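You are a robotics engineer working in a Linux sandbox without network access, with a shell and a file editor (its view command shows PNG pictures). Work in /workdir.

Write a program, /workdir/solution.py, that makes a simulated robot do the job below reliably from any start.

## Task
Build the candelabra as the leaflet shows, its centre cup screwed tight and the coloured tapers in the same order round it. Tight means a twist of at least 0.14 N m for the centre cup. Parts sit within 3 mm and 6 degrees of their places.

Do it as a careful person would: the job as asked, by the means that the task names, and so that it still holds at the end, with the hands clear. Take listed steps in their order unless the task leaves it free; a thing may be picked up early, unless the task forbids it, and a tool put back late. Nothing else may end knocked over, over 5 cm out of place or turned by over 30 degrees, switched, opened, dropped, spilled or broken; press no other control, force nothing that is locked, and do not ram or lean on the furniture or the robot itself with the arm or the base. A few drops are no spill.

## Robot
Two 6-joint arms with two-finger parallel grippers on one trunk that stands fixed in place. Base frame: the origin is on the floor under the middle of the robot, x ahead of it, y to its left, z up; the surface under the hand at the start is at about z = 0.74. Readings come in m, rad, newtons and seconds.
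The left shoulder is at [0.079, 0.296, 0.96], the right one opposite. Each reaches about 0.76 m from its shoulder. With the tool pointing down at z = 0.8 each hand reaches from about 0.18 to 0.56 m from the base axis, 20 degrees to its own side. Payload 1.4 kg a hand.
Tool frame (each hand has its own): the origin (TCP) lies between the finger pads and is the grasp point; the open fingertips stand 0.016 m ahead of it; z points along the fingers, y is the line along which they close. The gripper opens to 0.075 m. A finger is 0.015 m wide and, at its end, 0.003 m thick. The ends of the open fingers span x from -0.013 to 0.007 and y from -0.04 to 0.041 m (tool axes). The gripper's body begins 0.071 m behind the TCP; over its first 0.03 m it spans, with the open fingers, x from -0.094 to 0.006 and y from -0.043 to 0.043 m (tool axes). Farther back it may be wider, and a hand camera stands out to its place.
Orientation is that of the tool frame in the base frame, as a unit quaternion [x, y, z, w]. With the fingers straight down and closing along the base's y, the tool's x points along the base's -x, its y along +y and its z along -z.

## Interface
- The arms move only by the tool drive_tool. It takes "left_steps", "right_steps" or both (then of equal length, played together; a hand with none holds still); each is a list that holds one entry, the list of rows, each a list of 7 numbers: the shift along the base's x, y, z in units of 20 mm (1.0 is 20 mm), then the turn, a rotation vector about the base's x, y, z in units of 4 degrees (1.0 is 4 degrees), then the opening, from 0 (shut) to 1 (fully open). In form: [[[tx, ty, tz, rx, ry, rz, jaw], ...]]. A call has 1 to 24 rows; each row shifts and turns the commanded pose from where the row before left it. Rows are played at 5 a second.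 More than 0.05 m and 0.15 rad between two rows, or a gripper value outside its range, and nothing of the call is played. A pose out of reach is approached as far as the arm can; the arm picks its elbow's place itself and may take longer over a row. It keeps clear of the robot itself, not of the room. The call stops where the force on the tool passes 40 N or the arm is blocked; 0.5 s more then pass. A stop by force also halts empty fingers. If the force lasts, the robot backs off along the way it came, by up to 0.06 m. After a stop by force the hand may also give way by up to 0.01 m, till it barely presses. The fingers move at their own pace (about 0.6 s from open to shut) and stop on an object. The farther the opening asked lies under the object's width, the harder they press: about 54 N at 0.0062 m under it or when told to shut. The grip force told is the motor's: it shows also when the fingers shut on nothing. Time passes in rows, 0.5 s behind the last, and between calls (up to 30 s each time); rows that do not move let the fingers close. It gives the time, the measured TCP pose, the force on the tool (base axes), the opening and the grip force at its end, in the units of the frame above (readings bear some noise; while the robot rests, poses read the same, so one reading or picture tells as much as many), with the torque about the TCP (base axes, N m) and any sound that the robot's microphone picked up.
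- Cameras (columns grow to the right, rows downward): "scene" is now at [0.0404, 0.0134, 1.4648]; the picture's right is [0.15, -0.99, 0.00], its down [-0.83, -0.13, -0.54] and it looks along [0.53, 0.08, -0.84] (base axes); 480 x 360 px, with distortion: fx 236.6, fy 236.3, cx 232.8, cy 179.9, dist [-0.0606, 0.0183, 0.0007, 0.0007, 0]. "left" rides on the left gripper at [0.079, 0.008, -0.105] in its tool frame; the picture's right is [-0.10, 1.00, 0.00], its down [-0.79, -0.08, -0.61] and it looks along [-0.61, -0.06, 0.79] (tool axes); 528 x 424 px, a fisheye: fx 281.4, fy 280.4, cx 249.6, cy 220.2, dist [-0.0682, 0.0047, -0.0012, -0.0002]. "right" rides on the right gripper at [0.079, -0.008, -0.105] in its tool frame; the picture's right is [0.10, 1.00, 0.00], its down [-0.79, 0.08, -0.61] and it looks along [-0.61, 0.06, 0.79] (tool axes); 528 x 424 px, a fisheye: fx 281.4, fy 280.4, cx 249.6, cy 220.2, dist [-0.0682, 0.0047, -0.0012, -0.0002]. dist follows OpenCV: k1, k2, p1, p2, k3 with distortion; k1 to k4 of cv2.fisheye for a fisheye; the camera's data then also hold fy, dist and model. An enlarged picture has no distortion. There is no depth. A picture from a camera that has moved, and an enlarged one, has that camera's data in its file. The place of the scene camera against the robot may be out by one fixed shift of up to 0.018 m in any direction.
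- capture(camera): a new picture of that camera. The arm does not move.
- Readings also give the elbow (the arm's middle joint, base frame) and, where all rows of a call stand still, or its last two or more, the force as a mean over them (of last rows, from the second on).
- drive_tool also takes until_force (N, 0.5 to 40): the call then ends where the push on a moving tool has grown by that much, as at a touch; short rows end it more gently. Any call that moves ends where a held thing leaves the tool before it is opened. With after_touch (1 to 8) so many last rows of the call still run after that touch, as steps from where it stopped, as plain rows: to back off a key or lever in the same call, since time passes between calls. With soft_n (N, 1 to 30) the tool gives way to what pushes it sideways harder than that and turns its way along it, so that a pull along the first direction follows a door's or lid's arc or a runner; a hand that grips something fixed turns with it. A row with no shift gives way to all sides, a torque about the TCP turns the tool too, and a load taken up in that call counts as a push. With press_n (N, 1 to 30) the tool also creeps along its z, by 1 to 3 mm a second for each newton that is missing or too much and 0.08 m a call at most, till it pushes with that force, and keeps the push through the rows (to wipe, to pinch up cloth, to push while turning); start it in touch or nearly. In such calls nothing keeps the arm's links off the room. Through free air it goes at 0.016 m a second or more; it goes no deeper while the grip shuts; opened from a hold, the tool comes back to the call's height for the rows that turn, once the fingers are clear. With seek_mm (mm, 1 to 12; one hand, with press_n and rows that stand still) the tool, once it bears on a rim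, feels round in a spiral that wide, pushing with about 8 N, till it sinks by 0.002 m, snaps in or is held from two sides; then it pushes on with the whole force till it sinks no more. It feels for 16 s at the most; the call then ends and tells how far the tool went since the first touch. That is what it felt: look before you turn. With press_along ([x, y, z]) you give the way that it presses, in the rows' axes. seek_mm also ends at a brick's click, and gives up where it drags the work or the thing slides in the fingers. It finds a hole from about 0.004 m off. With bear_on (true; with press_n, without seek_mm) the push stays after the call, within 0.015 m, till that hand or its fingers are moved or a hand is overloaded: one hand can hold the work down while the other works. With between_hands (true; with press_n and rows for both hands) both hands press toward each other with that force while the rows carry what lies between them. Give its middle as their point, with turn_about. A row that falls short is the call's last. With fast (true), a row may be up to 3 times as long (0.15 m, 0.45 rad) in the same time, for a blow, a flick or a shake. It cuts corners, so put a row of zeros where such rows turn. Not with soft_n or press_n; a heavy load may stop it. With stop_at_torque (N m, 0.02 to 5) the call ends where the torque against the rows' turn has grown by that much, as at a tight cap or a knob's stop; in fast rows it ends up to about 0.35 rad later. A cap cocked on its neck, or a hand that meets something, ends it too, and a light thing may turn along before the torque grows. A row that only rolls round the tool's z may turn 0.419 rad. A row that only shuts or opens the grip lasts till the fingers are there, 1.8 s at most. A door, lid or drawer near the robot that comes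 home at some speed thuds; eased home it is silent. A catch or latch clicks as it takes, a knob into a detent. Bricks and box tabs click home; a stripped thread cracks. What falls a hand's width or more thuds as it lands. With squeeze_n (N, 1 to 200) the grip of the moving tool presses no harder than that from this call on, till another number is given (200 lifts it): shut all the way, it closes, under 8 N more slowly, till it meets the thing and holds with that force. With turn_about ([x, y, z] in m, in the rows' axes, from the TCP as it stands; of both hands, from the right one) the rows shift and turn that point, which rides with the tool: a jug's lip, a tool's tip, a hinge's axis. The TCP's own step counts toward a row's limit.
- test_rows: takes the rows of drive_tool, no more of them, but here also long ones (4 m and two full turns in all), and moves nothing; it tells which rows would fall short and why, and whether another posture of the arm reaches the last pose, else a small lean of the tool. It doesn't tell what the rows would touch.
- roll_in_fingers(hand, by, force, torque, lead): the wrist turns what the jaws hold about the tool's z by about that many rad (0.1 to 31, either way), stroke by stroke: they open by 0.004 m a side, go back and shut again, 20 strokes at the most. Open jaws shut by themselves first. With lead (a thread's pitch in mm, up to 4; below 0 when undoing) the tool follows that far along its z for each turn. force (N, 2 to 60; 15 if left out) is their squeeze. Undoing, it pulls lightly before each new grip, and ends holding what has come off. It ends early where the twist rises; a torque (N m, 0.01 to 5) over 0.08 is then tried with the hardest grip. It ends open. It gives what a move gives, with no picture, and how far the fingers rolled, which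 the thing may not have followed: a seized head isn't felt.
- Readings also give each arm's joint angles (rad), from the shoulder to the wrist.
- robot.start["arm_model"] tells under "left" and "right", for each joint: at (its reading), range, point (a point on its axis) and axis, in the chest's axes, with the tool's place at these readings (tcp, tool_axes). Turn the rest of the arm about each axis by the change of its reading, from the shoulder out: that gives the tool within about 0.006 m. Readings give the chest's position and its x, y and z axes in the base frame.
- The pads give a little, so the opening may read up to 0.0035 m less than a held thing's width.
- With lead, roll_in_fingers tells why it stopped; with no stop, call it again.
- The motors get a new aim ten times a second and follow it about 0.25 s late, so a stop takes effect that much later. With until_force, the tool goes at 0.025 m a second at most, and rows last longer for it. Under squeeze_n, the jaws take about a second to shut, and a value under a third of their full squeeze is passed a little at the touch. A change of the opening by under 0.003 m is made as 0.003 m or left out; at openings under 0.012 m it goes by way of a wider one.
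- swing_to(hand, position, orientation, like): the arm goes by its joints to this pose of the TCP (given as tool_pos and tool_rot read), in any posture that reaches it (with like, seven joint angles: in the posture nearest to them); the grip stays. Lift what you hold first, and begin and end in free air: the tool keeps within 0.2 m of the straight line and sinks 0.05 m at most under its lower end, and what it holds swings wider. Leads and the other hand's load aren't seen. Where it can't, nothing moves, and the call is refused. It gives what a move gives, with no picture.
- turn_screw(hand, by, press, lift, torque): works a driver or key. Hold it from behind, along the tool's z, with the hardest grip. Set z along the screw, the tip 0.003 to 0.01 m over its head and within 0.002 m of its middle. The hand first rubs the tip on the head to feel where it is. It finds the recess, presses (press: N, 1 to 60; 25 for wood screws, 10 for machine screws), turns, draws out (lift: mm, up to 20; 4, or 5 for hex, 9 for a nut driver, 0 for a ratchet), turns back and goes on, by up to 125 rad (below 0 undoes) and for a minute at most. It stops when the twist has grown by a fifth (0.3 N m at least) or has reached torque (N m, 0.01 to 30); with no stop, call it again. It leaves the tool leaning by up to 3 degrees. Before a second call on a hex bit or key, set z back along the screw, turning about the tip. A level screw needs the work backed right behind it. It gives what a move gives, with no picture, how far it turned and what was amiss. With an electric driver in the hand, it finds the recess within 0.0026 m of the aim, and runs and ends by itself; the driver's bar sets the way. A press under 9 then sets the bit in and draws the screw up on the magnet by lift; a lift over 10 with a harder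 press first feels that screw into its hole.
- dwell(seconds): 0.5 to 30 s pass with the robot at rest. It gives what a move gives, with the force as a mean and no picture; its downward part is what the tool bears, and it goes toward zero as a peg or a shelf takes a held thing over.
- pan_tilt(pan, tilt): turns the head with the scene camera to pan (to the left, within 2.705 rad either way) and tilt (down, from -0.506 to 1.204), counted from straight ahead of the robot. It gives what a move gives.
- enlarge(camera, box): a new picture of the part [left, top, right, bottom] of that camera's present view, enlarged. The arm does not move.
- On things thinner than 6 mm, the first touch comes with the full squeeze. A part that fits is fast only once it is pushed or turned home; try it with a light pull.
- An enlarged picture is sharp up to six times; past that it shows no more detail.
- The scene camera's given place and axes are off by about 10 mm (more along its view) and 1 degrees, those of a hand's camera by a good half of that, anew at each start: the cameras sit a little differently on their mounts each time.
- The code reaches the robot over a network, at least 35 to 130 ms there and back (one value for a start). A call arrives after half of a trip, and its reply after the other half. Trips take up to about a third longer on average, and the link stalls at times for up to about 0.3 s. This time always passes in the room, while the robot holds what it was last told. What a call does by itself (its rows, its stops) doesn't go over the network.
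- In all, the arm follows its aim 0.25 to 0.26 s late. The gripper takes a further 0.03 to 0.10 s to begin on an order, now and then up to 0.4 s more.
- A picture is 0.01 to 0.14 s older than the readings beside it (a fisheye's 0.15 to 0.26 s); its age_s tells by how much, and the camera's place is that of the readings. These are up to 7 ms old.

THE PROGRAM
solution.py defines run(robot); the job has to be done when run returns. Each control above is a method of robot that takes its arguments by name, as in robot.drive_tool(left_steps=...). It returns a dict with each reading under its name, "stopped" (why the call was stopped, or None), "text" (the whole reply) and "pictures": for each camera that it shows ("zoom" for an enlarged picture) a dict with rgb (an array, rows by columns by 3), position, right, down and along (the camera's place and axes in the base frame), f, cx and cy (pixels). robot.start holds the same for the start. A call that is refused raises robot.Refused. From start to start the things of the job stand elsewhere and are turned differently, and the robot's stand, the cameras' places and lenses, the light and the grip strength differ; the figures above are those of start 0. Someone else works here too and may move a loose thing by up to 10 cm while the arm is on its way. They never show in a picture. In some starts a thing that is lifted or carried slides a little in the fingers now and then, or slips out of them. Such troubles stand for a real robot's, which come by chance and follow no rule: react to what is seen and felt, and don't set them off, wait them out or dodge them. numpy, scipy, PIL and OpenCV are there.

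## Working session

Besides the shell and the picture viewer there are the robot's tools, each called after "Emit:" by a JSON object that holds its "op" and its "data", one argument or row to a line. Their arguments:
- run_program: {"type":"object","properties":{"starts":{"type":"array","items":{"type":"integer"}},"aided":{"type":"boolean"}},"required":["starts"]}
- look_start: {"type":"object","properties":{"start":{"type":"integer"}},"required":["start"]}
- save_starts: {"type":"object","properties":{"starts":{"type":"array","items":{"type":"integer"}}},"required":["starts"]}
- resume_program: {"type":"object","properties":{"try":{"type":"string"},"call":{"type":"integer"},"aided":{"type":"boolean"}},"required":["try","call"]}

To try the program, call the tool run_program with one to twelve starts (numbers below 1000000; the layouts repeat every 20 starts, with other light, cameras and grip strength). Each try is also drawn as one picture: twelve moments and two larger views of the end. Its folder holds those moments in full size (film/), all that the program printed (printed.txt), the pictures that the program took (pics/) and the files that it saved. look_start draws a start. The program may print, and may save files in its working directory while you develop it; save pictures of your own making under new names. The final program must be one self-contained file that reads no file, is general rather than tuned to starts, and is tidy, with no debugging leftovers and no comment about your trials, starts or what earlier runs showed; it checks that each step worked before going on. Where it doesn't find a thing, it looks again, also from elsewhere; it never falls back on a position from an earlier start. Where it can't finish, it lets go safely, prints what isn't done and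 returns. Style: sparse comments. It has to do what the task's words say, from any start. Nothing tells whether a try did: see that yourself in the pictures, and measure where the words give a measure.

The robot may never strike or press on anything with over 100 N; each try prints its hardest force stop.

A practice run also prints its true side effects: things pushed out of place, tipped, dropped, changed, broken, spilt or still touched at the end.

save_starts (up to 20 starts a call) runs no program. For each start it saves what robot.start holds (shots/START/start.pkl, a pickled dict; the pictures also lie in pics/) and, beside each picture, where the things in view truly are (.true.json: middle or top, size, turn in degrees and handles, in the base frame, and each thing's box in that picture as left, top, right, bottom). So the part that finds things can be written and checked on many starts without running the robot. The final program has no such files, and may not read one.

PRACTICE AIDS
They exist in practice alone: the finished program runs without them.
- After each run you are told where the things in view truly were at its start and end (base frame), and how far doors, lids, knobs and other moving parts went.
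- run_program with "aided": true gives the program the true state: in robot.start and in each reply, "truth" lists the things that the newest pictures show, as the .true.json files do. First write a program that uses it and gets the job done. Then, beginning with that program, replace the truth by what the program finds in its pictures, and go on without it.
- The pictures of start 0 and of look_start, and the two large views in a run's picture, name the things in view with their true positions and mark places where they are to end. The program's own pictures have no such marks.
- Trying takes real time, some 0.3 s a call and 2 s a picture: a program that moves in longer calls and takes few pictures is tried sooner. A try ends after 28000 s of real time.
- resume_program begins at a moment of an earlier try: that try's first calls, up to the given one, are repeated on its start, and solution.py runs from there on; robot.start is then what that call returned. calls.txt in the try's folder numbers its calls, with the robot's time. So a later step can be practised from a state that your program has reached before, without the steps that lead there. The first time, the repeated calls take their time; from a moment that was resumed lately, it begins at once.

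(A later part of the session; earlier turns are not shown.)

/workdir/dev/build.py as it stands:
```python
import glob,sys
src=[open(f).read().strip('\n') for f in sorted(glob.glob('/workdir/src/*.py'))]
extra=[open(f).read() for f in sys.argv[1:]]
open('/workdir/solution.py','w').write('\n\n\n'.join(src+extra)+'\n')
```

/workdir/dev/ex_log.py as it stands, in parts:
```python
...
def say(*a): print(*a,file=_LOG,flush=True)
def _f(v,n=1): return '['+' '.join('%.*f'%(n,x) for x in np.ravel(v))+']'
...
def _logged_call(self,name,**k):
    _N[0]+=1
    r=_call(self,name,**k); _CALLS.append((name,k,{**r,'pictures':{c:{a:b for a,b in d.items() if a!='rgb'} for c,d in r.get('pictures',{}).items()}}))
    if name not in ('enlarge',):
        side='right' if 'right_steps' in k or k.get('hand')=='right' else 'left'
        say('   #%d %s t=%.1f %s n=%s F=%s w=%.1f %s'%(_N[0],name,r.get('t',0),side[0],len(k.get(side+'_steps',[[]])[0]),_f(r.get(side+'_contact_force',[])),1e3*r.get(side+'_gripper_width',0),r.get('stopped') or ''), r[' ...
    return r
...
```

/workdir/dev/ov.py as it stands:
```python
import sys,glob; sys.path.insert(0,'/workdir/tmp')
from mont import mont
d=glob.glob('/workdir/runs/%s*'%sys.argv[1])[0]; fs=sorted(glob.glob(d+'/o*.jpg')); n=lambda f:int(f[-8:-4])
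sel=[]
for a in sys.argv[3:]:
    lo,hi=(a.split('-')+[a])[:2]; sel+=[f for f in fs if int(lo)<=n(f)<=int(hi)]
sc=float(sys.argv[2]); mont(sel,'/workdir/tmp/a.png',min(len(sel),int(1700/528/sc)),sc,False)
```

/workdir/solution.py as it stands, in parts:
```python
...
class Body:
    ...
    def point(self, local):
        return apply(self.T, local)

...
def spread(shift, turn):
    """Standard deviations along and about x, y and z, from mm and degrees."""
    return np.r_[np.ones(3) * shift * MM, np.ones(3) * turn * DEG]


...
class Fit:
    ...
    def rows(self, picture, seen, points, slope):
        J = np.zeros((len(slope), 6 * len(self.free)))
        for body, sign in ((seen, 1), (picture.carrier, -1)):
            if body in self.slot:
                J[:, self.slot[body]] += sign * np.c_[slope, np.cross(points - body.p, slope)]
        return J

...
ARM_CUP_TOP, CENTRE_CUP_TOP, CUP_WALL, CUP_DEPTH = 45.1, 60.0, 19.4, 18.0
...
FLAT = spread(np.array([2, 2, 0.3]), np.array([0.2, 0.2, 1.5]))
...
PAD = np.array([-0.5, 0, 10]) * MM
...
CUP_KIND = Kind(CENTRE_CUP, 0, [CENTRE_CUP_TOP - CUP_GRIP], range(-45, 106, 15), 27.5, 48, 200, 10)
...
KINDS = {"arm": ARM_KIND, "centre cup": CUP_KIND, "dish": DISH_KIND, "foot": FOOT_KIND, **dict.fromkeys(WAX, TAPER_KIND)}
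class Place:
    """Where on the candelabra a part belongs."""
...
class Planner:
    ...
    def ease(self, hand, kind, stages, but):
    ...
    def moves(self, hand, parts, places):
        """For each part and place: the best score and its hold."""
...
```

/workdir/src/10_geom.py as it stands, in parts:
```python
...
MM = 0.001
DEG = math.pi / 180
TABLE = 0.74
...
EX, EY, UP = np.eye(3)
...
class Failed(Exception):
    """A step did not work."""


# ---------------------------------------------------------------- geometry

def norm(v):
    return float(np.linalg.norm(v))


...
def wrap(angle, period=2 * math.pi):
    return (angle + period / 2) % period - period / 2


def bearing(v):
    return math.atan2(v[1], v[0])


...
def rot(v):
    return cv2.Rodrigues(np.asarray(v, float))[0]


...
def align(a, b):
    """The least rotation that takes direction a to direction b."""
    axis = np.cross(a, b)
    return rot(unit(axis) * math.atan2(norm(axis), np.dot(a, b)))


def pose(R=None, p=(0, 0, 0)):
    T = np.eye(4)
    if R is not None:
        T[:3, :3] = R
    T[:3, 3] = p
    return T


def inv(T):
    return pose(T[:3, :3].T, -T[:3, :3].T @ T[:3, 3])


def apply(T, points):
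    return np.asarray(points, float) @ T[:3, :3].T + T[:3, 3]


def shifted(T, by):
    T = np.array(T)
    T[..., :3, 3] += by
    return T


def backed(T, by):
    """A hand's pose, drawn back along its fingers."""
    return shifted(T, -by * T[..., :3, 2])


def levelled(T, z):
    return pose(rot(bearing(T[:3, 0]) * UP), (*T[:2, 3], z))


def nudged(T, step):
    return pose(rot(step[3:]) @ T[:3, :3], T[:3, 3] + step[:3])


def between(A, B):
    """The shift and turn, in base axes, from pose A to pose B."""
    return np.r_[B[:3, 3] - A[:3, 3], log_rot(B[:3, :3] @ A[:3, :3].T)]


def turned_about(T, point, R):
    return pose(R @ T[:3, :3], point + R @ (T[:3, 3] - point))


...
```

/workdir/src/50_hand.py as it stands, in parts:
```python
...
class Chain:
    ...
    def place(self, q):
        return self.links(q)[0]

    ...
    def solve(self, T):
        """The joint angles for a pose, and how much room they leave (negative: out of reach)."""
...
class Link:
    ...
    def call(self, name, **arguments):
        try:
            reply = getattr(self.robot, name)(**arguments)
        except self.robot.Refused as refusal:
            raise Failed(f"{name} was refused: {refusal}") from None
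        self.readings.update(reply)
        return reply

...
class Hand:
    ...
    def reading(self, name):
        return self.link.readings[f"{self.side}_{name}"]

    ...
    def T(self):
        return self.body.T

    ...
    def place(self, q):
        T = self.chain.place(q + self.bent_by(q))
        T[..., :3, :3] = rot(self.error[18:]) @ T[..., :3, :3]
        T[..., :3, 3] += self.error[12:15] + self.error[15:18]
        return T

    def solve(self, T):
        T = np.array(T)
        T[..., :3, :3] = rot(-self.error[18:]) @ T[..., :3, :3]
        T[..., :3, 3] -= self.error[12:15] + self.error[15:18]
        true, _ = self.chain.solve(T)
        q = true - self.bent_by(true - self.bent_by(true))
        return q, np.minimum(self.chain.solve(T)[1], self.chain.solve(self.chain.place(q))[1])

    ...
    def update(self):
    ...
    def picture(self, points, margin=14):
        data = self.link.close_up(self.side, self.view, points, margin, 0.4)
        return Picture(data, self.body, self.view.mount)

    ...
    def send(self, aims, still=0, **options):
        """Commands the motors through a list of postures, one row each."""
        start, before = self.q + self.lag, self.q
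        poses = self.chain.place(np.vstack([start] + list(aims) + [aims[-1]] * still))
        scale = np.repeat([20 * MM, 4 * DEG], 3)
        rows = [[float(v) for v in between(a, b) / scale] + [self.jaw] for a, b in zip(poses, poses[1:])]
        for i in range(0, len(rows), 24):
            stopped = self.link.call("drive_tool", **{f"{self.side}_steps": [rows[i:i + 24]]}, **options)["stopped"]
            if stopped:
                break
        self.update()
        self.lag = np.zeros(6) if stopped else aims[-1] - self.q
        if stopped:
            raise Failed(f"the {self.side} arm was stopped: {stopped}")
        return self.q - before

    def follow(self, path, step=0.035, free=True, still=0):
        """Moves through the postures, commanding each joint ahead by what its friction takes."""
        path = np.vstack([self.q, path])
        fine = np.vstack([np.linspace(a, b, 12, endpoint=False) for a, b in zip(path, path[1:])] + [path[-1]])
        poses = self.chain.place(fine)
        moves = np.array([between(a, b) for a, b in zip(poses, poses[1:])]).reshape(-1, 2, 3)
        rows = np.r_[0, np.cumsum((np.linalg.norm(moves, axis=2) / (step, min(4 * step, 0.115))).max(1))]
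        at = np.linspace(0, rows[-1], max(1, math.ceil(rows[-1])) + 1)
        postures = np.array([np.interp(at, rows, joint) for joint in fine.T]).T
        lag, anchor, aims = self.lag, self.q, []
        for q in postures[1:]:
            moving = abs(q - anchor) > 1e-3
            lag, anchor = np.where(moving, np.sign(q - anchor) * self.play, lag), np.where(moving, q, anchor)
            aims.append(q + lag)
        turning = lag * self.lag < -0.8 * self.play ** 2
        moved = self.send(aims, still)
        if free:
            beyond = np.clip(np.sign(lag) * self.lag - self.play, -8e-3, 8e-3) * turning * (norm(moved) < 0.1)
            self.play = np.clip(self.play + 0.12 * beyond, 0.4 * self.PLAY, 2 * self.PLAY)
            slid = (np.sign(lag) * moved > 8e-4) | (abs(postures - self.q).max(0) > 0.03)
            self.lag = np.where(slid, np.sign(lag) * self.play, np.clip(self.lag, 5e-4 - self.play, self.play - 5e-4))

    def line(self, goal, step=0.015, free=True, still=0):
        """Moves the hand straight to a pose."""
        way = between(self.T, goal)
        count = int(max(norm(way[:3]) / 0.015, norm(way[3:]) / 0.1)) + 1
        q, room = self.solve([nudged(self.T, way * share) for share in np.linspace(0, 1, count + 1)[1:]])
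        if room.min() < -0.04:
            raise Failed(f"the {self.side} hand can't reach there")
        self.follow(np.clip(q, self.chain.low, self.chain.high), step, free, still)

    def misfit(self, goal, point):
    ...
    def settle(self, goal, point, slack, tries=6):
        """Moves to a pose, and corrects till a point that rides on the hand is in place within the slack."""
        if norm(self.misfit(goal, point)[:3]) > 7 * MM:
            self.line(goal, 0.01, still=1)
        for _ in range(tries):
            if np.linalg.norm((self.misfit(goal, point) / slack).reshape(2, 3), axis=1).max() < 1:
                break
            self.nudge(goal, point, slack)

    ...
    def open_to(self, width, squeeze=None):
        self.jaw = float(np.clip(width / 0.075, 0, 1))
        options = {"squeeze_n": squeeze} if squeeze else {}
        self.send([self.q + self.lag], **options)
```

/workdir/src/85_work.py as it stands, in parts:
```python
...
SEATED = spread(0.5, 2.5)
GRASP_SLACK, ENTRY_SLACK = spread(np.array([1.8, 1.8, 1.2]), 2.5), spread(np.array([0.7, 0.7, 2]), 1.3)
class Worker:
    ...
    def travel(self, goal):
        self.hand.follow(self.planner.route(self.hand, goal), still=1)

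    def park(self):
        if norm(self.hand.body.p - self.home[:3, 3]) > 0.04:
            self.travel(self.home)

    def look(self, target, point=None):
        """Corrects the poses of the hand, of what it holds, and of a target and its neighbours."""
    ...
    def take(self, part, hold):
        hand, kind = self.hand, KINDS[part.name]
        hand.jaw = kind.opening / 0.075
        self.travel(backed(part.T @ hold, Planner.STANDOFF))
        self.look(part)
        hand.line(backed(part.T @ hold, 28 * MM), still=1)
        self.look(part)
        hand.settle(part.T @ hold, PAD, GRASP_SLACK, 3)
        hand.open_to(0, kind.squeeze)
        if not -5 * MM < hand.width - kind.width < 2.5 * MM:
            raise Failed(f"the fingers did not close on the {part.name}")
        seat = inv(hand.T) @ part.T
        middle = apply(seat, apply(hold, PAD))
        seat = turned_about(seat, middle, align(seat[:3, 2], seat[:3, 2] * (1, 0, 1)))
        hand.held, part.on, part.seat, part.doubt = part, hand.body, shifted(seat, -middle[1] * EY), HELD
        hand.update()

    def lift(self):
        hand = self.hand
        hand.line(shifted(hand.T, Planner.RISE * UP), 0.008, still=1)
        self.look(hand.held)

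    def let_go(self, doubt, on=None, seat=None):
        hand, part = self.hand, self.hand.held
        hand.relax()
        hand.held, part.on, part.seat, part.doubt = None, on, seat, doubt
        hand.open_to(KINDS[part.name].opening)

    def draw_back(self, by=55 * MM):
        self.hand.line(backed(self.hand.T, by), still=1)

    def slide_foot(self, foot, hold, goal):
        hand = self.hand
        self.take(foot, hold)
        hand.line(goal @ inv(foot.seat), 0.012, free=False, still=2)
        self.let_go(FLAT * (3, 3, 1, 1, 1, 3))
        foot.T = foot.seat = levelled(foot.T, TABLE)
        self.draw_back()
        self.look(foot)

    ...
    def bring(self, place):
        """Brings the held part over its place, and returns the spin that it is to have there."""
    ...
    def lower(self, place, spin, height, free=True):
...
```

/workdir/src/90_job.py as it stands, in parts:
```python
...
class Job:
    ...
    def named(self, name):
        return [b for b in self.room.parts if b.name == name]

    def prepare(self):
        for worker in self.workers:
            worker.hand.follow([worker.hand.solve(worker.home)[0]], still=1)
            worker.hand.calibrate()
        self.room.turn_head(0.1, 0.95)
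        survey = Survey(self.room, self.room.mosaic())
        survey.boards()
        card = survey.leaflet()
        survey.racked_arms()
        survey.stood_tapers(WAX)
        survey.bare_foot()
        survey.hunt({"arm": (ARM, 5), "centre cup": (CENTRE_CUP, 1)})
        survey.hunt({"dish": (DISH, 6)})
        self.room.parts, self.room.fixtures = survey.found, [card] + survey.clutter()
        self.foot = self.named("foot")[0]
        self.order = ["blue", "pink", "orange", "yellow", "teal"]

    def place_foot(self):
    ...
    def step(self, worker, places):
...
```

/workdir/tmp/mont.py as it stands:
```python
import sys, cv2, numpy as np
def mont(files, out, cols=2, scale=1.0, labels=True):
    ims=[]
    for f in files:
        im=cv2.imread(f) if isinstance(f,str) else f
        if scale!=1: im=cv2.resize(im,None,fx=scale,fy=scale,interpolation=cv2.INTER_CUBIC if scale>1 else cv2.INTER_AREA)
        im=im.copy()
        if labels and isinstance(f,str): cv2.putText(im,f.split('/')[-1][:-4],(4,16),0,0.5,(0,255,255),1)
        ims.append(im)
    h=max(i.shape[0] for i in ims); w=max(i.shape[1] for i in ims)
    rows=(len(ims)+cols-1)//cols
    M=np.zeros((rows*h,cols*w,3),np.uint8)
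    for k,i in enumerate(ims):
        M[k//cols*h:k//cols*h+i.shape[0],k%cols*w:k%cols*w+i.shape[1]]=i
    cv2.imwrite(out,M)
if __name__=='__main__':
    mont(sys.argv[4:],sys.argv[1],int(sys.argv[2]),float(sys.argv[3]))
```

```bash
cd /workdir; python3 - <<'E'
def sub(f,a,b):
    s=open('/workdir/src/'+f).read(); assert s.count(a)==1,(f,a,s.count(a)); open('/workdir/src/'+f,'w').write(s.replace(a,b))
sub('10_geom.py','''    """A step did not work."""
''','''    """A step did not work."""


class Stopped(Failed):
    """The robot ended a move early."""
''')
sub('50_hand.py','''            stopped = self.link.call("drive_tool", **{f"{self.side}_steps": [rows[i:i + 24]]}, **options)["stopped"]
            if stopped:
                break
        self.update()
        self.lag = np.zeros(6) if stopped else aims[-1] - self.q
        if stopped:
            raise Failed(f"the {self.side} arm was stopped: {stopped}")
        return self.q - before
''','''            reply = self.link.call("drive_tool", **{f"{self.side}_steps": [rows[i:i + 24]]}, **options)
            self.update()
            self.lag = aims[min(i + 24, len(aims)) - 1] - self.q
            if reply["stopped"] or "out of reach" in reply["text"] and abs(self.lag).max() > 0.05:
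                self.lag = np.zeros(6)
                raise Stopped(f"the {self.side} arm was stopped: {reply['stopped'] or 'out of reach'}")
        return self.q - before
''')
sub('50_hand.py','def follow(self, path, step=0.035, free=True, still=0):','def follow(self, path, step=0.035, free=True, still=0, **options):')
sub('50_hand.py','moved = self.send(aims, still)','moved = self.send(aims, still, **options)')
sub('50_hand.py','''    def line(self, goal, step=0.015, free=True, still=0):
        """Moves the hand straight to a pose."""
        way = between(self.T, goal)
        count = int(max(norm(way[:3]) / 0.015, norm(way[3:]) / 0.1)) + 1
        q, room = self.solve([nudged(self.T, way * share) for share in np.linspace(0, 1, count + 1)[1:]])
        if room.min() < -0.04:
            raise Failed(f"the {self.side} hand can't reach there")
        self.follow(np.clip(q, self.chain.low, self.chain.high), step, free, still)
''','''    def through(self, poses, step=0.015, free=True, **options):
        q, room = self.solve(poses)
        if room.min() < -0.04:
            raise Failed(f"the {self.side} hand can't reach there")
        self.follow(np.clip(q, self.chain.low + 0.015, self.chain.high - 0.015), step, free, 1, **options)

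    def line(self, goal, step=0.015, free=True):
        """Moves the hand straight to a pose."""
        way = between(self.T, goal)
        count = int(max(norm(way[:3]) / 0.015, norm(way[3:]) / 0.1)) + 1
        self.through([nudged(self.T, way * share) for share in np.linspace(0, 1, count + 1)[1:]], step, free)
''')
sub('50_hand.py','self.line(goal, 0.01, still=1)','self.line(goal, 0.01)')
sub('50_hand.py','''        self.send([self.q + self.lag], **options)''','''        self.send([self.q + self.lag], **options)
        if width:
            self.lag = np.clip(self.lag, -self.play, self.play)''')
s=open('/workdir/src/85_work.py').read()
s=s.replace("hand.line(backed(part.T @ hold, 28 * MM), still=1)","hand.line(backed(part.T @ hold, 28 * MM))").replace("0.008, still=1)","0.008)").replace("0.012, free=False, still=2)","0.012, False)")
s=s.replace('''    def draw_back(self, by=55 * MM):
        self.hand.line(backed(self.hand.T, by), still=1)
''','''    def draw_back(self):
        hand = self.hand
        poses = np.array([backed(hand.T, by * MM) for by in range(5, 56, 5)])
        hand.through(poses[:max(4, np.cumprod(hand.solve(poses)[1] > 0.02).sum())])
''')
s=s.replace('''        hand.settle(part.T @ hold, PAD, GRASP_SLACK, 3)
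        hand.open_to''','''        self.grasp(part, hold)

    def grasp(self, part, hold):
        hand, kind = self.hand, KINDS[part.name]
        hand.settle(part.T @ hold, PAD, GRASP_SLACK, 3)
        hand.open_to''')
open('/workdir/src/85_work.py','w').write(s)
E
cat > dev/ex_cup.py <<'E'
def _circle(w,foot,T,by,rise,free,**o):
    w.hand.through([shifted(turned_about(T,foot.p,rot(a*by*UP)),a*rise*UP) for a in np.linspace(0,1,int(abs(by)/.15)+2)[1:]],0.035,free,**o)
def _screw(w,place):
    h,cup,foot=w.hand,place.part,place.on; total=0; stops=0
    for stroke in range(24):
        z=cup.p[2]-foot.p[2]; frame=shifted(levelled(foot.T,TABLE),z*UP); P=frame@CUP_KIND.holds[3:6]
        good=w.planner.ease(h,CUP_KIND,[P,shifted(P,8*MM*UP)],[cup])>0.35
        runs=np.cumprod([np.roll(good,i,1) for i in range(20)],0).sum(0)
        if stroke==0:
            row,k=np.unravel_index((runs-np.arange(3)[:,None]*1.5).argmax(),runs.shape); span=(runs[row,k]-1)*15*DEG; say('runs',runs.max(1),row,k)
            start=P[row,k]; w.draw_back(); w.travel(backed(start,25*MM))
        else:
            start=shifted(start,frame[:3,3]-centre)
            _circle(w,foot,shifted(turned_about(start,foot.p,rot(-done*UP)),3*MM*UP),done,0,True)
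        centre=frame[:3,3].copy()
        w.look(cup); w.grasp(cup,inv(cup.T)@start); done=0; tight=False
        n=math.ceil(span/(75*DEG))
        for i in range(n):
            yaw0=bearing(foot.T[:3,0]); T0=h.T.copy()
            ideal=shifted(turned_about(cup.T,cup.p,align(cup.T[:3,2],UP)),(foot.p-cup.p)*(1,1,0))@inv(cup.seat)
            try: _circle(w,foot,shifted(ideal,-2*MM*UP),-span/n,-0.5*MM,False,stop_at_torque=0.2)
            except Stopped as e: say('STOP',e); stops+=1
            tq=h.reading('torque'); F=h.reading('contact_force')
            foot.doubt=FLAT*(1,1,1,1,1,6); w.look(foot,place.T[:3,3]); d=-between(T0,h.T)[5]; done+=d; total+=d; fy=wrap(bearing(foot.T[:3,0])-yaw0)/DEG
            say('TURN %d total %.0f z %.2f footyaw %.1f'%(stroke,total/DEG,(cup.p[2]-foot.p[2])/MM,fy),_f(foot.p[:2]/MM),'tq',_f(tq,2),_f(F),'pad',_f(apply(inv(cup.T),h.body.point(PAD))/MM))
            if fy<-5: tight=True; break
        w.let_go(spread(np.array([1,1,1.5]),2),foot,pose(None,(0,0,cup.p[2]-foot.p[2]))); cup.T=foot.T@cup.seat
        if tight: break
    w.draw_back(); w.look(cup); say('FINAL',_f(between(place.T,cup.T)/np.repeat([MM,DEG],3)))
def _exp(self):
    self.prepare(); self.place_foot()
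    card=self.room.fixtures[0]
    self.room.picture(card.point([(0,0,0),(0,.16,0),(0.03,0,.12),(0.03,.16,.12)]))
    w=self.workers[0]; h=w.hand; cup=self.named('centre cup')[0]; place=Place('centre cup',self.foot,pose(None,(0,0,.0981)))
    sc,holds=self.planner.moves(h,[cup],[place]); w.take(cup,holds[0,0]); w.lift()
    spin=w.bring(place)
    for _ in range(4):
        a,z,t=w.lower(place,spin,16*MM)
        if a<.8*MM: break
    w.lower(place,spin,7*MM,False); w.lower(place,spin,3*MM,False)
    w.let_go(spread(2,3),self.foot,inv(self.foot.T)@cup.T); place.part=cup
    _screw(w,place); cup.seat=inv(self.foot.T)@cup.T; cup.doubt=SEATED; w.park()
    w=self.workers[1]
    for p in (Place('dish',cup,pose(None,(0,0,(CENTRE_CUP_TOP-CUP_WALL)*MM))),Place('white',cup,pose(None,(0,0,(CENTRE_CUP_TOP-CUP_DEPTH)*MM)))):
        self.step(w,[p]); say('FINAL',_f(between(p.T,p.part.T)/np.repeat([MM,DEG],3)))
    w.park()
Job.run=_exp
E
sed -i "s/if name=='roll_in_fingers' or r.get('stopped') else ''/if 'sound' in r['text'] or 'out of reach' in r['text'] else ''/; s/r\['text'\]\[:900\].replace(chr(10),' | ')/[l for l in r['text'].split(chr(10)) if 'sound' in l or 'reach' in l]/" dev/ex_log.py
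python3 dev/build.py dev/ex_log.py dev/ex_cup.py; python3 -c "import ast;ast.parse(open('solution.py').read())"; grep -n "still=" src/85_work.py src/90_job.py; grep -ho "^[a-z ]*sound[^|]*" -r runs/*/printed.txt | sort | uniq -c | head
```

```text
src/85_work.py:17:        self.hand.follow(self.planner.route(self.hand, goal), still=1)
src/90_job.py:15:            worker.hand.follow([worker.hand.solve(worker.home)[0]], still=1)
```

Emit:
{"op": "run_program", "data": {
  "starts": [1,3]
}}

```text
start 1: the program ran to its end; ended at 68 s after 60 calls; force stops 0; side effects: none; picture: runs/012_start1/film.png
truly, at the start (base frame, m): candelabra foot middle [0.526, -0.028, 0.794], turned -1.0 degrees; candelabra arm middle [0.406, 0.278, 0.78], turned 95.0 degrees; candelabra arm middle [0.457, 0.282, 0.78], turned 95.0 degrees; candelabra arm middle [0.509, 0.287, 0.78], turned 95.0 degrees; candelabra arm middle [0.561, 0.291, 0.78], turned 95.0 degrees; candelabra arm middle [0.613, 0.295, 0.78], turned 95.0 degrees; drip dish middle [0.391, -0.236, 0.754], turned -93.0 degrees; blue taper middle [0.606, -0.333, 0.807], turned -93.0 degrees; drip dish middle [0.386, -0.321, 0.754], turned -93.0 degrees; teal taper middle [0.549, -0.262, 0.807], turned -93.0 degrees; drip dish middle [0.381, -0.406, 0.754], turned -93.0 degrees; yellow taper middle [0.602, -0.401, 0.807], turned -93.0 degrees; drip dish middle [0.475, -0.241, 0.754], turned -93.0 degrees; orange taper middle [0.542, -0.398, 0.807], turned -93.0 degrees; drip dish middle [0.471, -0.326, 0.754], turned -93.0 degrees; pink taper middle [0.609, -0.265, 0.807], turned -93.0 degrees
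truly, at the end (base frame, m): candelabra foot middle [0.404, 0.04, 0.794], turned 1.0 degrees; candelabra arm middle [0.406, 0.278, 0.78], turned 95.0 degrees; candelabra arm middle [0.457, 0.282, 0.78], turned 95.0 degrees; candelabra arm middle [0.509, 0.286, 0.78], turned 95.0 degrees; candelabra arm middle [0.561, 0.291, 0.78], turned 95.0 degrees; candelabra arm middle [0.613, 0.295, 0.78], turned 95.0 degrees; drip dish middle [0.391, -0.236, 0.754], turned -93.0 degrees; blue taper middle [0.606, -0.333, 0.807], turned -93.0 degrees; drip dish middle [0.386, -0.321, 0.754], turned -93.0 degrees; teal taper middle [0.549, -0.262, 0.807], turned -93.0 degrees; drip dish middle [0.381, -0.406, 0.754], turned -93.0 degrees; yellow taper middle [0.602, -0.401, 0.807], turned -93.0 degrees; drip dish middle [0.475, -0.241, 0.754], turned -93.0 degrees; orange taper middle [0.542, -0.398, 0.807], turned -93.0 degrees; drip dish middle [0.471, -0.326, 0.754], turned -93.0 degrees; pink taper middle [0.609, -0.265, 0.807], turned -93.0 degrees
ight=False
    ~~~~~~^^^^^
  File "solution.py", line 1888, in _logged_look
    r=_look(self,target,*a,**k); ok=True; return r
  File "solution.py", line 1674, in look
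    raise Failed(f"the {lost[0].name} is not where it was expected")
<run_path>.Failed: the centre cup is not where it was expected

start 3: the program ran to its end; ended at 523 s after 467 calls; force stops 0; side effects: none; picture: runs/012_start3/film.png
truly, at the start (base frame, m): candelabra foot middle [0.516, 0.082, 0.794], turned -45.0 degrees; candelabra arm middle [0.341, 0.357, 0.78], turned 90.0 degrees; candelabra arm middle [0.393, 0.357, 0.78], turned 90.0 degrees; candelabra arm middle [0.445, 0.357, 0.78], turned 90.0 degrees; candelabra arm middle [0.497, 0.357, 0.78], turned 90.0 degrees; candelabra arm middle [0.603, 0.405, 0.765], turned -83.0 degrees; drip dish middle [0.341, -0.136, 0.754], turned -5.0 degrees; blue taper middle [0.558, -0.276, 0.807], turned -93.0 degrees; drip dish middle [0.338, -0.263, 0.754], turned -93.0 degrees; teal taper middle [0.502, -0.205, 0.807], turned -93.0 degrees; drip dish middle [0.333, -0.348, 0.754], turned -93.0 degrees; yellow taper middle [0.554, -0.344, 0.807], turned -93.0 degrees; drip dish middle [0.428, -0.183, 0.754], turned -93.0 degrees; orange taper middle [0.494, -0.341, 0.807], turned -93.0 degrees; drip dish middle [0.423, -0.268, 0.754], turned -93.0 degrees; pink taper middle [0.562, -0.208, 0.807], turned -93.0 degrees
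truly, at the end (base frame, m): candelabra foot middle [0.369, 0.068, 0.794], turned -49.0 degrees; candelabra arm middle [0.341, 0.357, 0.78], turned 90.0 degrees; candelabra arm middle [0.393, 0.357, 0.78], turned 90.0 degrees; candelabra arm middle [0.445, 0.357, 0.78], turned 90.0 degrees; candelabra arm middle [0.497, 0.357, 0.78], turned 90.0 degrees; candelabra arm middle [0.603, 0.405, 0.765], turned -83.0 degrees; drip dish middle [0.368, 0.068, 0.887], turned -54.0 degrees; blue taper middle [0.558, -0.276, 0.807], turned -93.0 degrees; drip dish middle [0.338, -0.263, 0.754], turned -93.0 degrees; teal taper middle [0.502, -0.205, 0.807], turned -93.0 degrees; drip dish middle [0.333, -0.348, 0.754], turned -93.0 degrees; yellow taper middle [0.554, -0.344, 0.807], turned -93.0 degrees; drip dish middle [0.428, -0.183, 0.754], turned -93.0 degrees; orange taper middle [0.494, -0.341, 0.807], turned -93.0 degrees; drip dish middle [0.423, -0.268, 0.754], turned -93.0 degrees; pink taper middle [0.562, -0.208, 0.807], turned -93.0 degrees
```

```bash
cd /workdir; echo == 1; grep -vE "^  File|^    [~a-z^]" runs/012_start1/log.txt | cut -c1-170 | tail -n 22; echo == 3;  grep -E "^TURN|STOP|^runs|FINAL|sound" runs/012_start3/log.txt | cut -c1-150 | awk 'NR<8 || NR%4==0 || NR>78'
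```

```text
== 1
   #51 drive_tool t=56.1 l n=3 F=[0.5 -0.8 2.1] w=27.0  
LOOK #52 ok foot moved [0.2 0.3 -0.1] [-0.1 0.0 -0.1] held [0.1 -0.0 0.1] [0.3 0.1 0.3] fo0.72/266 ce0.79/364 bo0.00/0 bo0.81/316 te0.83/127 0.4s
   lower to 7.0: [1.1 1.6 12.0] [1.2 -0.2 0.0]
   #53 drive_tool t=57.7 l n=3 F=[0.8 -0.1 3.7] w=27.0  
LOOK #54 ok foot moved [0.4 -0.3 0.0] [0.1 0.0 0.0] held [-0.1 0.0 -0.1] [0.1 -0.1 0.3] fo0.73/266 ce0.78/362 bo0.00/0 bo0.81/310 te0.82/130 0.4s
   lower to 3.0: [1.2 1.7 12.0] [1.7 -0.5 -0.3]
>> let_go  foot  call 54
   #55 drive_tool t=59.0 l n=1 F=[-0.1 -0.2 -1.1] w=27.0  
   #56 drive_tool t=59.9 l n=1 F=[0.7 -0.6 -0.4] w=47.7  
runs [ 6 15 12] 1 3
   #57 drive_tool t=61.5 l n=5 F=[-0.3 -0.6 -0.4] w=47.7  
   route 2 nodes
   #58 drive_tool t=67.0 l n=24 F=[-2.6 3.0 -0.7] w=47.7  
   #59 drive_tool t=67.7 l n=1 F=[-1.7 1.3 -0.6] w=47.7  
LOOK #60 LOST centre cup moved [0.0 0.0 0.0] [0.0 0.0 0.0] ce0.25/371 fo0.65/400 bo0.67/385 ar0.75/134 bo0.00/0 0.8s
Traceback (most recent call last):
<run_path>.Failed: the centre cup is not where it was expected

real 138.27969551086426
== 3
runs [16 15 14] 0 2
TURN 0 total 74 z 105.48 footyaw -0.3 [385.0 72.5] tq [0.41 0.20 0.09] [0.0 0.3 0.6] pad [-0.1 -0.2 50.7]
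TURN 0 total 149 z 105.15 footyaw 0.1 [385.5 70.6] tq [0.15 -0.30 0.03] [0.2 -2.5 2.1] pad [-0.2 -0.1 50.8]
TURN 0 total 224 z 104.76 footyaw -0.2 [385.0 69.9] tq [-0.23 -0.12 0.03] [0.4 0.1 0.8] pad [-0.1 0.1 50.9]
TURN 1 total 298 z 104.74 footyaw 0.2 [384.6 71.7] tq [0.09 0.04 0.05] [-1.7 0.9 -0.4] pad [-1.5 -0.9 51.0]
TURN 1 total 373 z 104.43 footyaw -0.0 [385.2 69.9] tq [-0.01 -0.07 0.01] [0.6 -0.8 2.0] pad [-1.6 -1.1 51.2]
TURN 1 total 448 z 104.06 footyaw 0.4 [385.2 70.5] tq [-0.12 0.03 0.00] [0.6 -0.2 1.2] pad [-1.7 -1.2 51.3]
TURN 2 total 522 z 104.06 footyaw 0.4 [384.9 71.8] tq [0.35 0.25 0.01] [-1.0 0.8 -0.1] pad [-0.3 -0.2 50.8]
TURN 3 total 820 z 102.83 footyaw -0.2 [385.4 70.4] tq [0.15 -0.31 0.05] [0.4 -2.5 2.6] pad [-0.3 -0.2 50.3]
TURN 4 total 1118 z 101.75 footyaw 0.3 [385.6 70.8] tq [-0.52 -0.50 0.03] [-1.6 0.5 0.7] pad [-0.4 -0.4 50.6]
TURN 6 total 1416 z 101.07 footyaw 0.0 [385.3 72.3] tq [0.28 0.11 0.14] [-1.0 -0.3 1.0] pad [0.3 0.1 51.0]
TURN 6 total 1444 z 100.74 footyaw -1.6 [385.2 70.1] tq [0.00 -0.02 -0.23] [1.0 -0.8 0.9] pad [1.5 0.8 51.1]
TURN 7 total 1452 z 100.54 footyaw -0.8 [385.9 73.6] tq [-0.08 -0.22 -0.24] [1.3 0.0 2.0] pad [1.1 0.8 50.9]
TURN 8 total 1459 z 100.70 footyaw -0.0 [386.1 74.3] tq [0.21 0.20 -0.26] [2.1 -1.4 3.3] pad [0.5 0.3 51.3]
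TURN 8 total 1468 z 100.74 footyaw -0.3 [386.1 74.6] tq [-0.05 -0.05 -0.16] [0.3 -0.2 0.8] pad [1.3 0.9 51.1]
TURN 9 total 1477 z 100.53 footyaw -0.6 [386.5 74.6] tq [-0.08 -0.20 -0.23] [0.8 0.2 2.6] pad [1.2 0.9 51.1]
TURN 10 total 1483 z 100.78 footyaw 0.8 [386.7 75.1] tq [-0.07 -0.21 -0.24] [1.9 0.2 2.1] pad [0.1 0.1 50.7]
TURN 10 total 1494 z 100.71 footyaw -1.8 [386.6 74.4] tq [0.06 -0.07 -0.26] [1.7 -1.3 2.1] pad [1.2 0.9 50.7]
TURN 11 total 1507 z 100.56 footyaw -1.0 [386.6 74.5] tq [0.07 -0.04 -0.18] [2.1 -1.4 0.8] pad [0.8 0.7 51.7]
TURN 12 total 1513 z 100.67 footyaw -0.0 [386.4 74.5] tq [0.05 -0.05 -0.24] [0.3 -0.5 0.8] pad [-0.3 -0.3 50.8]
TURN 12 total 1523 z 100.49 footyaw -0.0 [386.4 74.6] tq [-0.03 -0.10 -0.23] [0.3 -0.1 2.1] pad [0.9 0.8 50.9]
TURN 13 total 1530 z 100.54 footyaw -0.5 [386.4 74.7] tq [-0.05 -0.24 -0.24] [0.7 -0.8 1.7] pad [0.2 0.2 50.7]
TURN 14 total 1541 z 100.62 footyaw 0.4 [386.2 74.6] tq [-0.08 -0.27 -0.18] [1.3 -0.6 2.2] pad [0.4 0.3 51.3]
TURN 14 total 1552 z 100.58 footyaw -0.5 [386.5 74.8] tq [-0.03 -0.08 -0.24] [1.1 -0.4 1.6] pad [1.1 0.8 51.3]
TURN 15 total 1558 z 100.58 footyaw 0.2 [386.3 74.5] tq [-0.02 -0.20 -0.26] [0.7 -0.2 1.6] pad [0.5 0.4 51.3]
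STOP the left arm was stopped: stopped in row 3 (left hand): the torque grew by the amount asked; the commanded pose is now the measured one
TURN 16 total 1569 z 100.64 footyaw 0.6 [386.7 74.9] tq [-0.02 -0.26 -0.26] [0.8 -0.8 2.5] pad [-0.2 -0.2 51.3]
STOP the left arm was stopped: stopped in row 3 (left hand): the torque grew by the amount asked; the commanded pose is now the measured one
TURN 16 total 1577 z 100.56 footyaw -0.3 [386.6 74.7] tq [-0.02 -0.16 -0.21] [2.0 -0.8 1.9] pad [0.8 0.6 51.5]
STOP the left arm was stopped: stopped in row 3 (left hand): the torque grew by the amount asked; the commanded pose is now the measured one
TURN 16 total 1581 z 100.66 footyaw -0.9 [386.6 74.2] tq [-0.05 -0.04 -0.26] [1.5 -1.1 2.3] pad [1.3 0.9 51.4]
STOP the left arm was stopped: stopped in row 3 (left hand): the torque grew by the amount asked; the commanded pose is now the measured one
TURN 17 total 1586 z 100.79 footyaw 1.3 [387.1 74.0] tq [0.19 0.25 -0.25] [1.6 -1.3 3.5] pad [0.3 0.3 51.4]
STOP the left arm was stopped: stopped in row 3 (left hand): the torque grew by the amount asked; the commanded pose is now the measured one
TURN 17 total 1594 z 100.56 footyaw -0.9 [387.2 74.4] tq [-0.02 -0.22 -0.22] [0.2 -0.2 1.9] pad [1.0 0.8 51.6]
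STOP the left arm was stopped: stopped in row 3 (left hand): the torque grew by the amount asked; the commanded pose is now the measured one
TURN 17 total 1598 z 100.65 footyaw -2.0 [387.0 74.1] tq [-0.10 -0.14 -0.24] [1.9 -0.4 2.6] pad [1.2 0.9 51.5]
STOP the left arm was stopped: stopped in row 3 (left hand): the torque grew by the amount asked; the commanded pose is now the measured one
TURN 18 total 1602 z 100.61 footyaw 0.4 [386.6 74.3] tq [0.19 0.15 -0.22] [1.9 -2.1 2.5] pad [-0.8 -0.7 51.4]
STOP the left arm was stopped: stopped in row 3 (left hand): the torque grew by the amount asked; the commanded pose is now the measured one
TURN 18 total 1606 z 100.58 footyaw 0.2 [386.7 74.1] tq [-0.01 -0.14 -0.28] [1.2 0.2 2.5] pad [0.0 0.0 51.1]
STOP the left arm was stopped: stopped in row 3 (left hand): the torque grew by the amount asked; the commanded pose is now the measured one
TURN 18 total 1612 z 100.64 footyaw -0.7 [387.0 74.4] tq [-0.06 -0.09 -0.21] [0.4 -0.6 2.5] pad [0.8 0.6 51.2]
STOP the left arm was stopped: stopped in row 3 (left hand): the torque grew by the amount asked; the commanded pose is now the measured one
TURN 19 total 1617 z 100.66 footyaw 0.5 [386.8 74.5] tq [-0.03 -0.21 -0.26] [0.5 -0.8 3.1] pad [-0.0 -0.0 51.0]
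STOP the left arm was stopped: stopped in row 3 (left hand): the torque grew by the amount asked; the commanded pose is now the measured one
TURN 19 total 1620 z 100.75 footyaw -0.3 [386.6 74.7] tq [-0.02 -0.24 -0.22] [-1.0 -0.7 1.3] pad [0.3 0.3 50.8]
STOP the left arm was stopped: stopped in row 3 (left hand): the torque grew by the amount asked; the commanded pose is now the measured one
TURN 19 total 1624 z 100.74 footyaw -0.0 [386.9 74.8] tq [0.00 -0.22 -0.21] [1.7 -0.5 1.4] pad [0.9 0.8 50.8]
STOP the left arm was stopped: stopped in row 3 (left hand): the torque grew by the amount asked; the commanded pose is now the measured one
TURN 20 total 1629 z 100.63 footyaw 0.1 [386.8 74.6] tq [0.03 -0.08 -0.22] [0.5 -1.1 2.3] pad [0.2 0.2 51.5]
STOP the left arm was stopped: stopped in row 3 (left hand): the torque grew by the amount asked; the commanded pose is now the measured one
TURN 20 total 1632 z 100.65 footyaw 0.0 [386.7 74.6] tq [-0.02 -0.19 -0.26] [1.2 0.2 1.9] pad [0.4 0.3 51.4]
STOP the left arm was stopped: stopped in row 3 (left hand): the torque grew by the amount asked; the commanded pose is now the measured one
TURN 20 total 1640 z 100.67 footyaw -0.1 [386.9 74.6] tq [-0.08 -0.16 -0.26] [0.9 -0.4 2.0] pad [1.2 0.9 51.4]
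STOP the left arm was stopped: stopped in row 3 (left hand): the torque grew by the amount asked; the commanded pose is now the measured one
TURN 21 total 1644 z 100.63 footyaw 0.8 [386.9 74.2] tq [0.04 0.10 -0.27] [1.5 -0.8 1.8] pad [-0.6 -0.4 49.9]
STOP the left arm was stopped: stopped in row 3 (left hand): the torque grew by the amount asked; the commanded pose is now the measured one
TURN 21 total 1647 z 100.65 footyaw -0.8 [386.7 74.6] tq [0.00 -0.20 -0.24] [0.7 0.0 1.5] pad [-0.3 -0.2 49.7]
STOP the left arm was stopped: stopped in row 3 (left hand): the torque grew by the amount asked; the commanded pose is now the measured one
TURN 21 total 1651 z 100.73 footyaw 0.7 [386.9 74.5] tq [-0.01 -0.18 -0.26] [1.3 0.9 2.9] pad [0.9 0.8 49.7]
STOP the left arm was stopped: stopped in row 3 (left hand): the torque grew by the amount asked; the commanded pose is now the measured one
TURN 22 total 1655 z 100.73 footyaw 0.2 [386.9 74.6] tq [-0.03 -0.23 -0.27] [1.6 -0.4 2.9] pad [-1.7 -1.5 51.1]
STOP the left arm was stopped: stopped in row 3 (left hand): the torque grew by the amount asked; the commanded pose is now the measured one
TURN 22 total 1658 z 100.66 footyaw 0.0 [387.0 74.7] tq [0.00 -0.18 -0.20] [0.0 -0.1 1.7] pad [-1.5 -1.3 51.0]
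STOP the left arm was stopped: stopped in row 3 (left hand): the torque grew by the amount asked; the commanded pose is now the measured one
TURN 22 total 1661 z 100.62 footyaw -0.0 [386.7 74.8] tq [0.03 -0.23 -0.26] [0.8 0.3 2.3] pad [-1.7 -1.5 51.0]
STOP the left arm was stopped: stopped in row 3 (left hand): the torque grew by the amount asked; the commanded pose is now the measured one
TURN 23 total 1667 z 100.63 footyaw 0.3 [386.9 74.7] tq [0.07 -0.14 -0.24] [0.9 -0.3 3.5] pad [-0.0 -0.0 50.9]
STOP the left arm was stopped: stopped in row 3 (left hand): the torque grew by the amount asked; the commanded pose is now the measured one
TURN 23 total 1670 z 100.67 footyaw -0.4 [386.7 74.8] tq [-0.02 -0.17 -0.23] [0.0 -0.1 2.3] pad [0.2 0.1 50.7]
STOP the left arm was stopped: stopped in row 3 (left hand): the torque grew by the amount asked; the commanded pose is now the measured one
TURN 23 total 1678 z 100.60 footyaw -0.1 [387.0 74.5] tq [0.00 -0.11 -0.23] [1.4 -0.3 2.1] pad [1.1 0.9 50.9]
FINAL [-0.3 -0.1 3.3 0.5 -0.2 0.2]
FINAL [1.0 0.5 -1.3 -0.7 -0.4 -89.5]
FINAL [-3.2 -2.9 2.7 0.6 -0.6 0.0]
```

```bash
cd /workdir; sed -n '/>> park/,$p' runs/012_start3/log.txt | grep -vE "^   #.*drive_tool.* n=2 " | cut -c1-150; grep -n "zoom\|enlarge" runs/012_start3/calls.txt | sed -n 12,17p | cut -c1-120; ls runs/012_start3/pics | grep zoom | sed -n 12,17p
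```

```text
>> park call 352
   route 1 nodes
   #353 drive_tool t=397.7 l n=18 F=[0.5 1.4 0.6] w=47.4  
>> take dish  call 353
   route 1 nodes
   #354 drive_tool t=402.8 r n=21 F=[-0.3 -0.5 0.3] w=74.9  
LOOK #355 ok dish moved [-1.9 12.4 -4.9] [1.8 0.7 -1.3] di0.61/263 bo0.82/69 di0.00/0 te0.00/0 di0.00/0 0.3s
   #356 drive_tool t=404.5 r n=4 F=[0.3 -0.6 1.6] w=74.9  
LOOK #357 ok dish moved [1.3 1.3 0.2] [0.1 -0.1 0.1] di0.61/263 bo0.78/49 di0.00/0 wh0.00/0 or0.00/0 0.1s
   #358 drive_tool t=406.0 r n=4 F=[0.7 -0.6 0.6] w=74.9  
   #362 drive_tool t=410.6 r n=1 F=[-1.1 -0.1 1.1] w=54.7  
   #363 drive_tool t=412.4 r n=6 F=[0.5 -0.1 -0.9] w=54.7  
LOOK #364 ok dish moved [1.7 0.1 0.2] [-0.1 -0.8 0.3] held [1.7 0.1 0.2] [-0.1 -0.8 0.3] di0.66/246 bo0.80/48 te0.00/0 wh0.00/0 fo0.66/111 0.2s
>> mount dish call 364
   route 2 nodes
   #365 drive_tool t=416.0 r n=12 F=[-1.7 -3.1 -1.7] w=54.7  
LOOK #366 ok centre cup moved [0.6 -2.4 3.6] [0.3 0.7 -0.6] held [-0.5 0.0 1.0] [-0.0 -0.1 -0.0] ce0.79/348 di0.65/214 fo0.69/410 bo0.69/335 bo0.00/0 
   #367 drive_tool t=417.8 r n=4 F=[-0.2 0.5 -0.1] w=54.7  
LOOK #373 ok centre cup moved [0.1 -0.0 -0.2] [-0.1 -0.1 -0.1] held [0.1 0.0 -0.3] [0.1 -0.1 0.1] ce0.79/342 di0.71/224 fo0.69/386 bo0.72/253 bo0.00/0
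   lower to 23.4: [-0.0 0.2 23.2] [0.5 0.6 0.3]
   #374 drive_tool t=424.1 r n=3 F=[1.0 2.5 0.3] w=54.7  
LOOK #375 ok centre cup moved [0.3 0.0 -0.7] [0.3 -0.0 0.8] held [-0.3 -0.0 0.3] [0.1 -0.4 0.2] ce0.78/379 di0.67/187 fo0.69/377 bo0.73/226 bo0.00/0 0
   lower to 13.4: [0.5 1.5 13.6] [1.1 0.3 1.0]
   #376 drive_tool t=426.1 r n=5 F=[1.6 1.4 0.5] w=54.7  
LOOK #377 ok centre cup moved [0.4 -0.0 0.4] [-0.3 0.4 -0.1] held [0.2 0.0 -0.3] [-0.0 0.2 0.0] ce0.75/303 di0.70/168 fo0.69/375 bo0.73/232 bo0.00/0 0
   lower to -2.0: [0.1 0.7 0.4] [1.7 0.5 0.1]
>> let_go  centre cup  call 377
   #378 drive_tool t=427.3 r n=1 F=[0.1 -0.1 0.4] w=54.7  
   #379 drive_tool t=428.3 r n=1 F=[-0.4 0.3 -0.6] w=73.0  
   #380 drive_tool t=429.8 r n=5 F=[-0.5 0.1 -1.2] w=73.0  
LOOK #381 ok dish moved [0.5 2.0 -0.8] [0.1 0.7 -2.3] di0.74/214 ce0.76/284 fo0.67/321 bo0.73/161 bo0.00/0 0.3s
FINAL [1.0 0.5 -1.3 -0.7 -0.4 -89.5]
>> take white  call 381
   route 3 nodes
   #382 drive_tool t=433.9 r n=13 F=[0.5 0.5 1.3] w=41.9  
LOOK #383 ok white moved [-1.6 -7.3 -3.5] [1.1 0.5 -0.2] wh0.68/150 bo0.69/197 bl0.75/58 or0.74/122 te0.76/147 0.6s
   #384 drive_tool t=435.9 r n=4 F=[-1.5 -0.1 -0.4] w=41.9  
LOOK #385 ok white moved [-1.3 -1.7 1.3] [0.2 -0.0 -0.2] wh0.57/148 bo0.69/227 bl0.68/44 or0.75/147 te0.74/143 0.5s
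   #386 drive_tool t=437.8 r n=4 F=[-1.6 0.0 -0.8] w=41.9  
   #388 drive_tool t=440.5 r n=1 F=[-1.5 -0.1 1.2] w=20.2  
   #389 drive_tool t=442.3 r n=6 F=[-0.5 -0.1 -0.5] w=20.2  
LOOK #390 ok white moved [2.8 0.5 -1.0] [-0.8 -0.2 0.4] held [2.8 0.5 -1.0] [-0.8 -0.2 0.4] wh0.57/157 bo0.69/240 or0.79/148 bl0.00/0 te0.75/149 0.5s
>> mount white call 390
   route 3 nodes
   #391 drive_tool t=447.6 r n=16 F=[-1.5 -2.1 -1.0] w=19.8  
LOOK #392 ok centre cup moved [-0.7 -0.0 0.1] [-0.6 -0.4 0.8] held [-0.3 -0.5 1.2] [0.2 -0.7 -0.1] ce0.69/209 wh0.63/154 di0.56/135 fo0.63/234 bo0.74/
   #393 drive_tool t=449.6 r n=4 F=[0.6 1.7 0.6] w=19.8  
LOOK #397 ok centre cup moved [0.3 -1.4 1.7] [0.3 0.7 -0.0] held [-0.1 -0.1 -0.2] [0.0 -1.3 0.1] ce0.67/201 wh0.67/154 di0.58/136 fo0.62/234 bo0.73/23
   lower to 22.0: [-1.2 1.4 24.5] [0.3 -2.3 0.8]
LOOK #404 ok centre cup moved [-0.5 -0.5 0.9] [0.3 0.9 -0.1] held [-0.1 -0.3 0.1] [0.2 -0.6 -0.0] ce0.62/197 wh0.66/155 di0.67/123 fo0.61/232 bo0.74/2
   lower to 22.0: [0.6 0.6 25.1] [0.9 -4.6 0.4]
LOOK #411 ok centre cup moved [1.3 0.2 -0.3] [-0.2 -0.9 0.0] held [0.0 0.1 -0.2] [-0.0 0.1 0.0] ce0.68/197 wh0.67/158 di0.58/140 fo0.61/233 bo0.73/242
   lower to 22.0: [2.2 0.4 20.7] [0.5 -2.9 0.5]
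   #412 drive_tool t=467.1 r n=3 F=[-1.0 -1.0 2.6] w=19.8  
LOOK #413 ok centre cup moved [0.7 0.3 0.3] [0.1 0.0 0.3] held [-0.0 -0.1 -0.0] [0.0 -0.3 0.0] ce0.68/200 wh0.67/155 di0.58/138 fo0.62/232 bo0.74/242 
   lower to 12.0: [2.5 0.4 20.4] [0.7 -3.1 0.5]
LOOK #420 ok centre cup moved [0.5 0.1 0.3] [0.0 0.0 0.1] held [0.0 -0.0 -0.0] [0.1 0.0 -0.0] ce0.70/199 wh0.67/159 di0.60/138 fo0.62/233 bo0.75/243 0
   lower to 22.0: [2.2 0.4 20.7] [0.7 -2.9 0.2]
LOOK #427 ok centre cup moved [1.3 0.2 -0.1] [-0.3 0.4 -0.6] held [-0.2 -0.1 -0.0] [0.1 -0.3 -0.0] ce0.67/199 wh0.63/159 di0.58/139 fo0.61/233 bo0.73/
   lower to 22.0: [1.6 0.1 20.9] [0.7 -3.3 -0.7]
LOOK #434 ok centre cup moved [-3.2 0.6 1.7] [-0.6 -1.8 -0.3] held [-0.5 -0.2 0.4] [0.3 1.3 -0.2] ce0.59/160 wh0.64/157 di0.57/135 fo0.62/233 bo0.73/2
   lower to 22.0: [-7.1 -1.0 21.5] [-0.5 3.2 -0.5]
   #435 drive_tool t=488.2 r n=4 F=[-2.3 -1.2 2.8] w=19.8  
LOOK #436 ok centre cup moved [-0.0 -0.2 0.2] [0.0 0.3 -0.0] held [-0.1 0.2 -0.3] [-0.0 0.3 0.0] ce0.69/159 wh0.63/154 di0.58/163 fo0.61/236 bo0.71/23
   lower to 12.0: [-7.7 -0.9 21.2] [-0.5 3.4 -0.4]
   #437 drive_tool t=490.1 r n=3 F=[0.3 2.4 1.4] w=19.8  
   #438 drive_tool t=491.2 r n=3 F=[0.4 0.9 -0.1] w=19.8  
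LOOK #444 ok centre cup moved [-0.5 -0.1 -0.5] [0.4 1.0 0.1] held [-0.6 0.1 0.6] [-0.2 -1.9 0.2] ce0.67/191 wh0.68/153 di0.61/134 fo0.62/235 bo0.73/24
   lower to 22.0: [1.1 -0.1 20.9] [0.7 -4.2 0.6]
LOOK #451 ok centre cup moved [-0.7 0.6 0.9] [-0.3 -0.5 -0.6] held [-0.9 -0.0 0.0] [0.0 -1.2 0.0] ce0.64/188 wh0.67/153 di0.62/132 fo0.62/236 bo0.73/2
   lower to 22.0: [-1.4 -1.0 21.2] [0.5 -4.7 0.4]
LOOK #458 ok centre cup moved [0.4 0.4 -0.2] [0.3 -0.1 0.8] held [0.7 0.0 -0.1] [0.1 0.9 -0.0] ce0.65/184 wh0.64/160 di0.61/132 fo0.61/235 bo0.73/245 
   lower to 22.0: [-0.3 -0.2 21.3] [0.7 -4.3 1.1]
   #459 drive_tool t=510.4 r n=3 F=[0.1 -0.6 -0.3] w=19.8  
LOOK #460 ok centre cup moved [0.4 0.2 0.7] [0.6 -0.0 1.1] held [1.2 -0.1 -0.5] [0.1 1.2 -0.1] ce0.70/180 wh0.58/114 di0.63/137 fo0.62/236 bo0.74/243 
   lower to 12.0: [-3.1 -0.1 13.6] [0.6 -2.1 2.0]
   #461 drive_tool t=512.6 r n=5 F=[-1.3 -1.8 2.1] w=19.8  
LOOK #462 ok centre cup moved [-0.2 -0.1 -0.5] [-0.7 0.0 -1.2] held [1.3 0.2 -0.7] [-0.1 1.3 -0.0] ce0.70/181 wh0.47/119 di0.66/171 fo0.62/239 bo0.68/
   lower to -2.0: [-3.9 0.1 0.5] [0.6 0.2 -0.9]
>> let_go  centre cup  call 462
   #463 drive_tool t=514.0 r n=1 F=[-0.6 -0.9 -0.3] w=19.8  
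   #464 drive_tool t=514.9 r n=1 F=[-0.6 0.1 0.0] w=41.9  
   #465 drive_tool t=516.5 r n=5 F=[-0.1 -0.5 -1.4] w=41.9  
LOOK #466 ok white moved [-2.0 0.2 -2.4] [0.4 -0.5 -0.9] wh0.62/150 di0.67/210 ce0.70/189 fo0.62/275 bo0.68/364 0.7s
FINAL [-3.2 -2.9 2.7 0.6 -0.6 0.0]
>> park call 466
   route 2 nodes
   #467 drive_tool t=522.7 r n=24 F=[0.9 -1.0 1.4] w=41.9  
real 1033.0439674854279
27:27 33.3 s enlarge
29:29 36.9 s enlarge
31:31 38.6 s enlarge
35:35 43.0 s enlarge
37:37 45.8 s enlarge
42:42 50.5 s enlarge
011_zoom.png
012_zoom.json
012_zoom.png
013_zoom.json
013_zoom.png
016_zoom.json
```

```bash
cd /workdir; python3 dev/ov.py 012_start3 0.8 390 397 411 434 460 466
```

```text
(no output)
```

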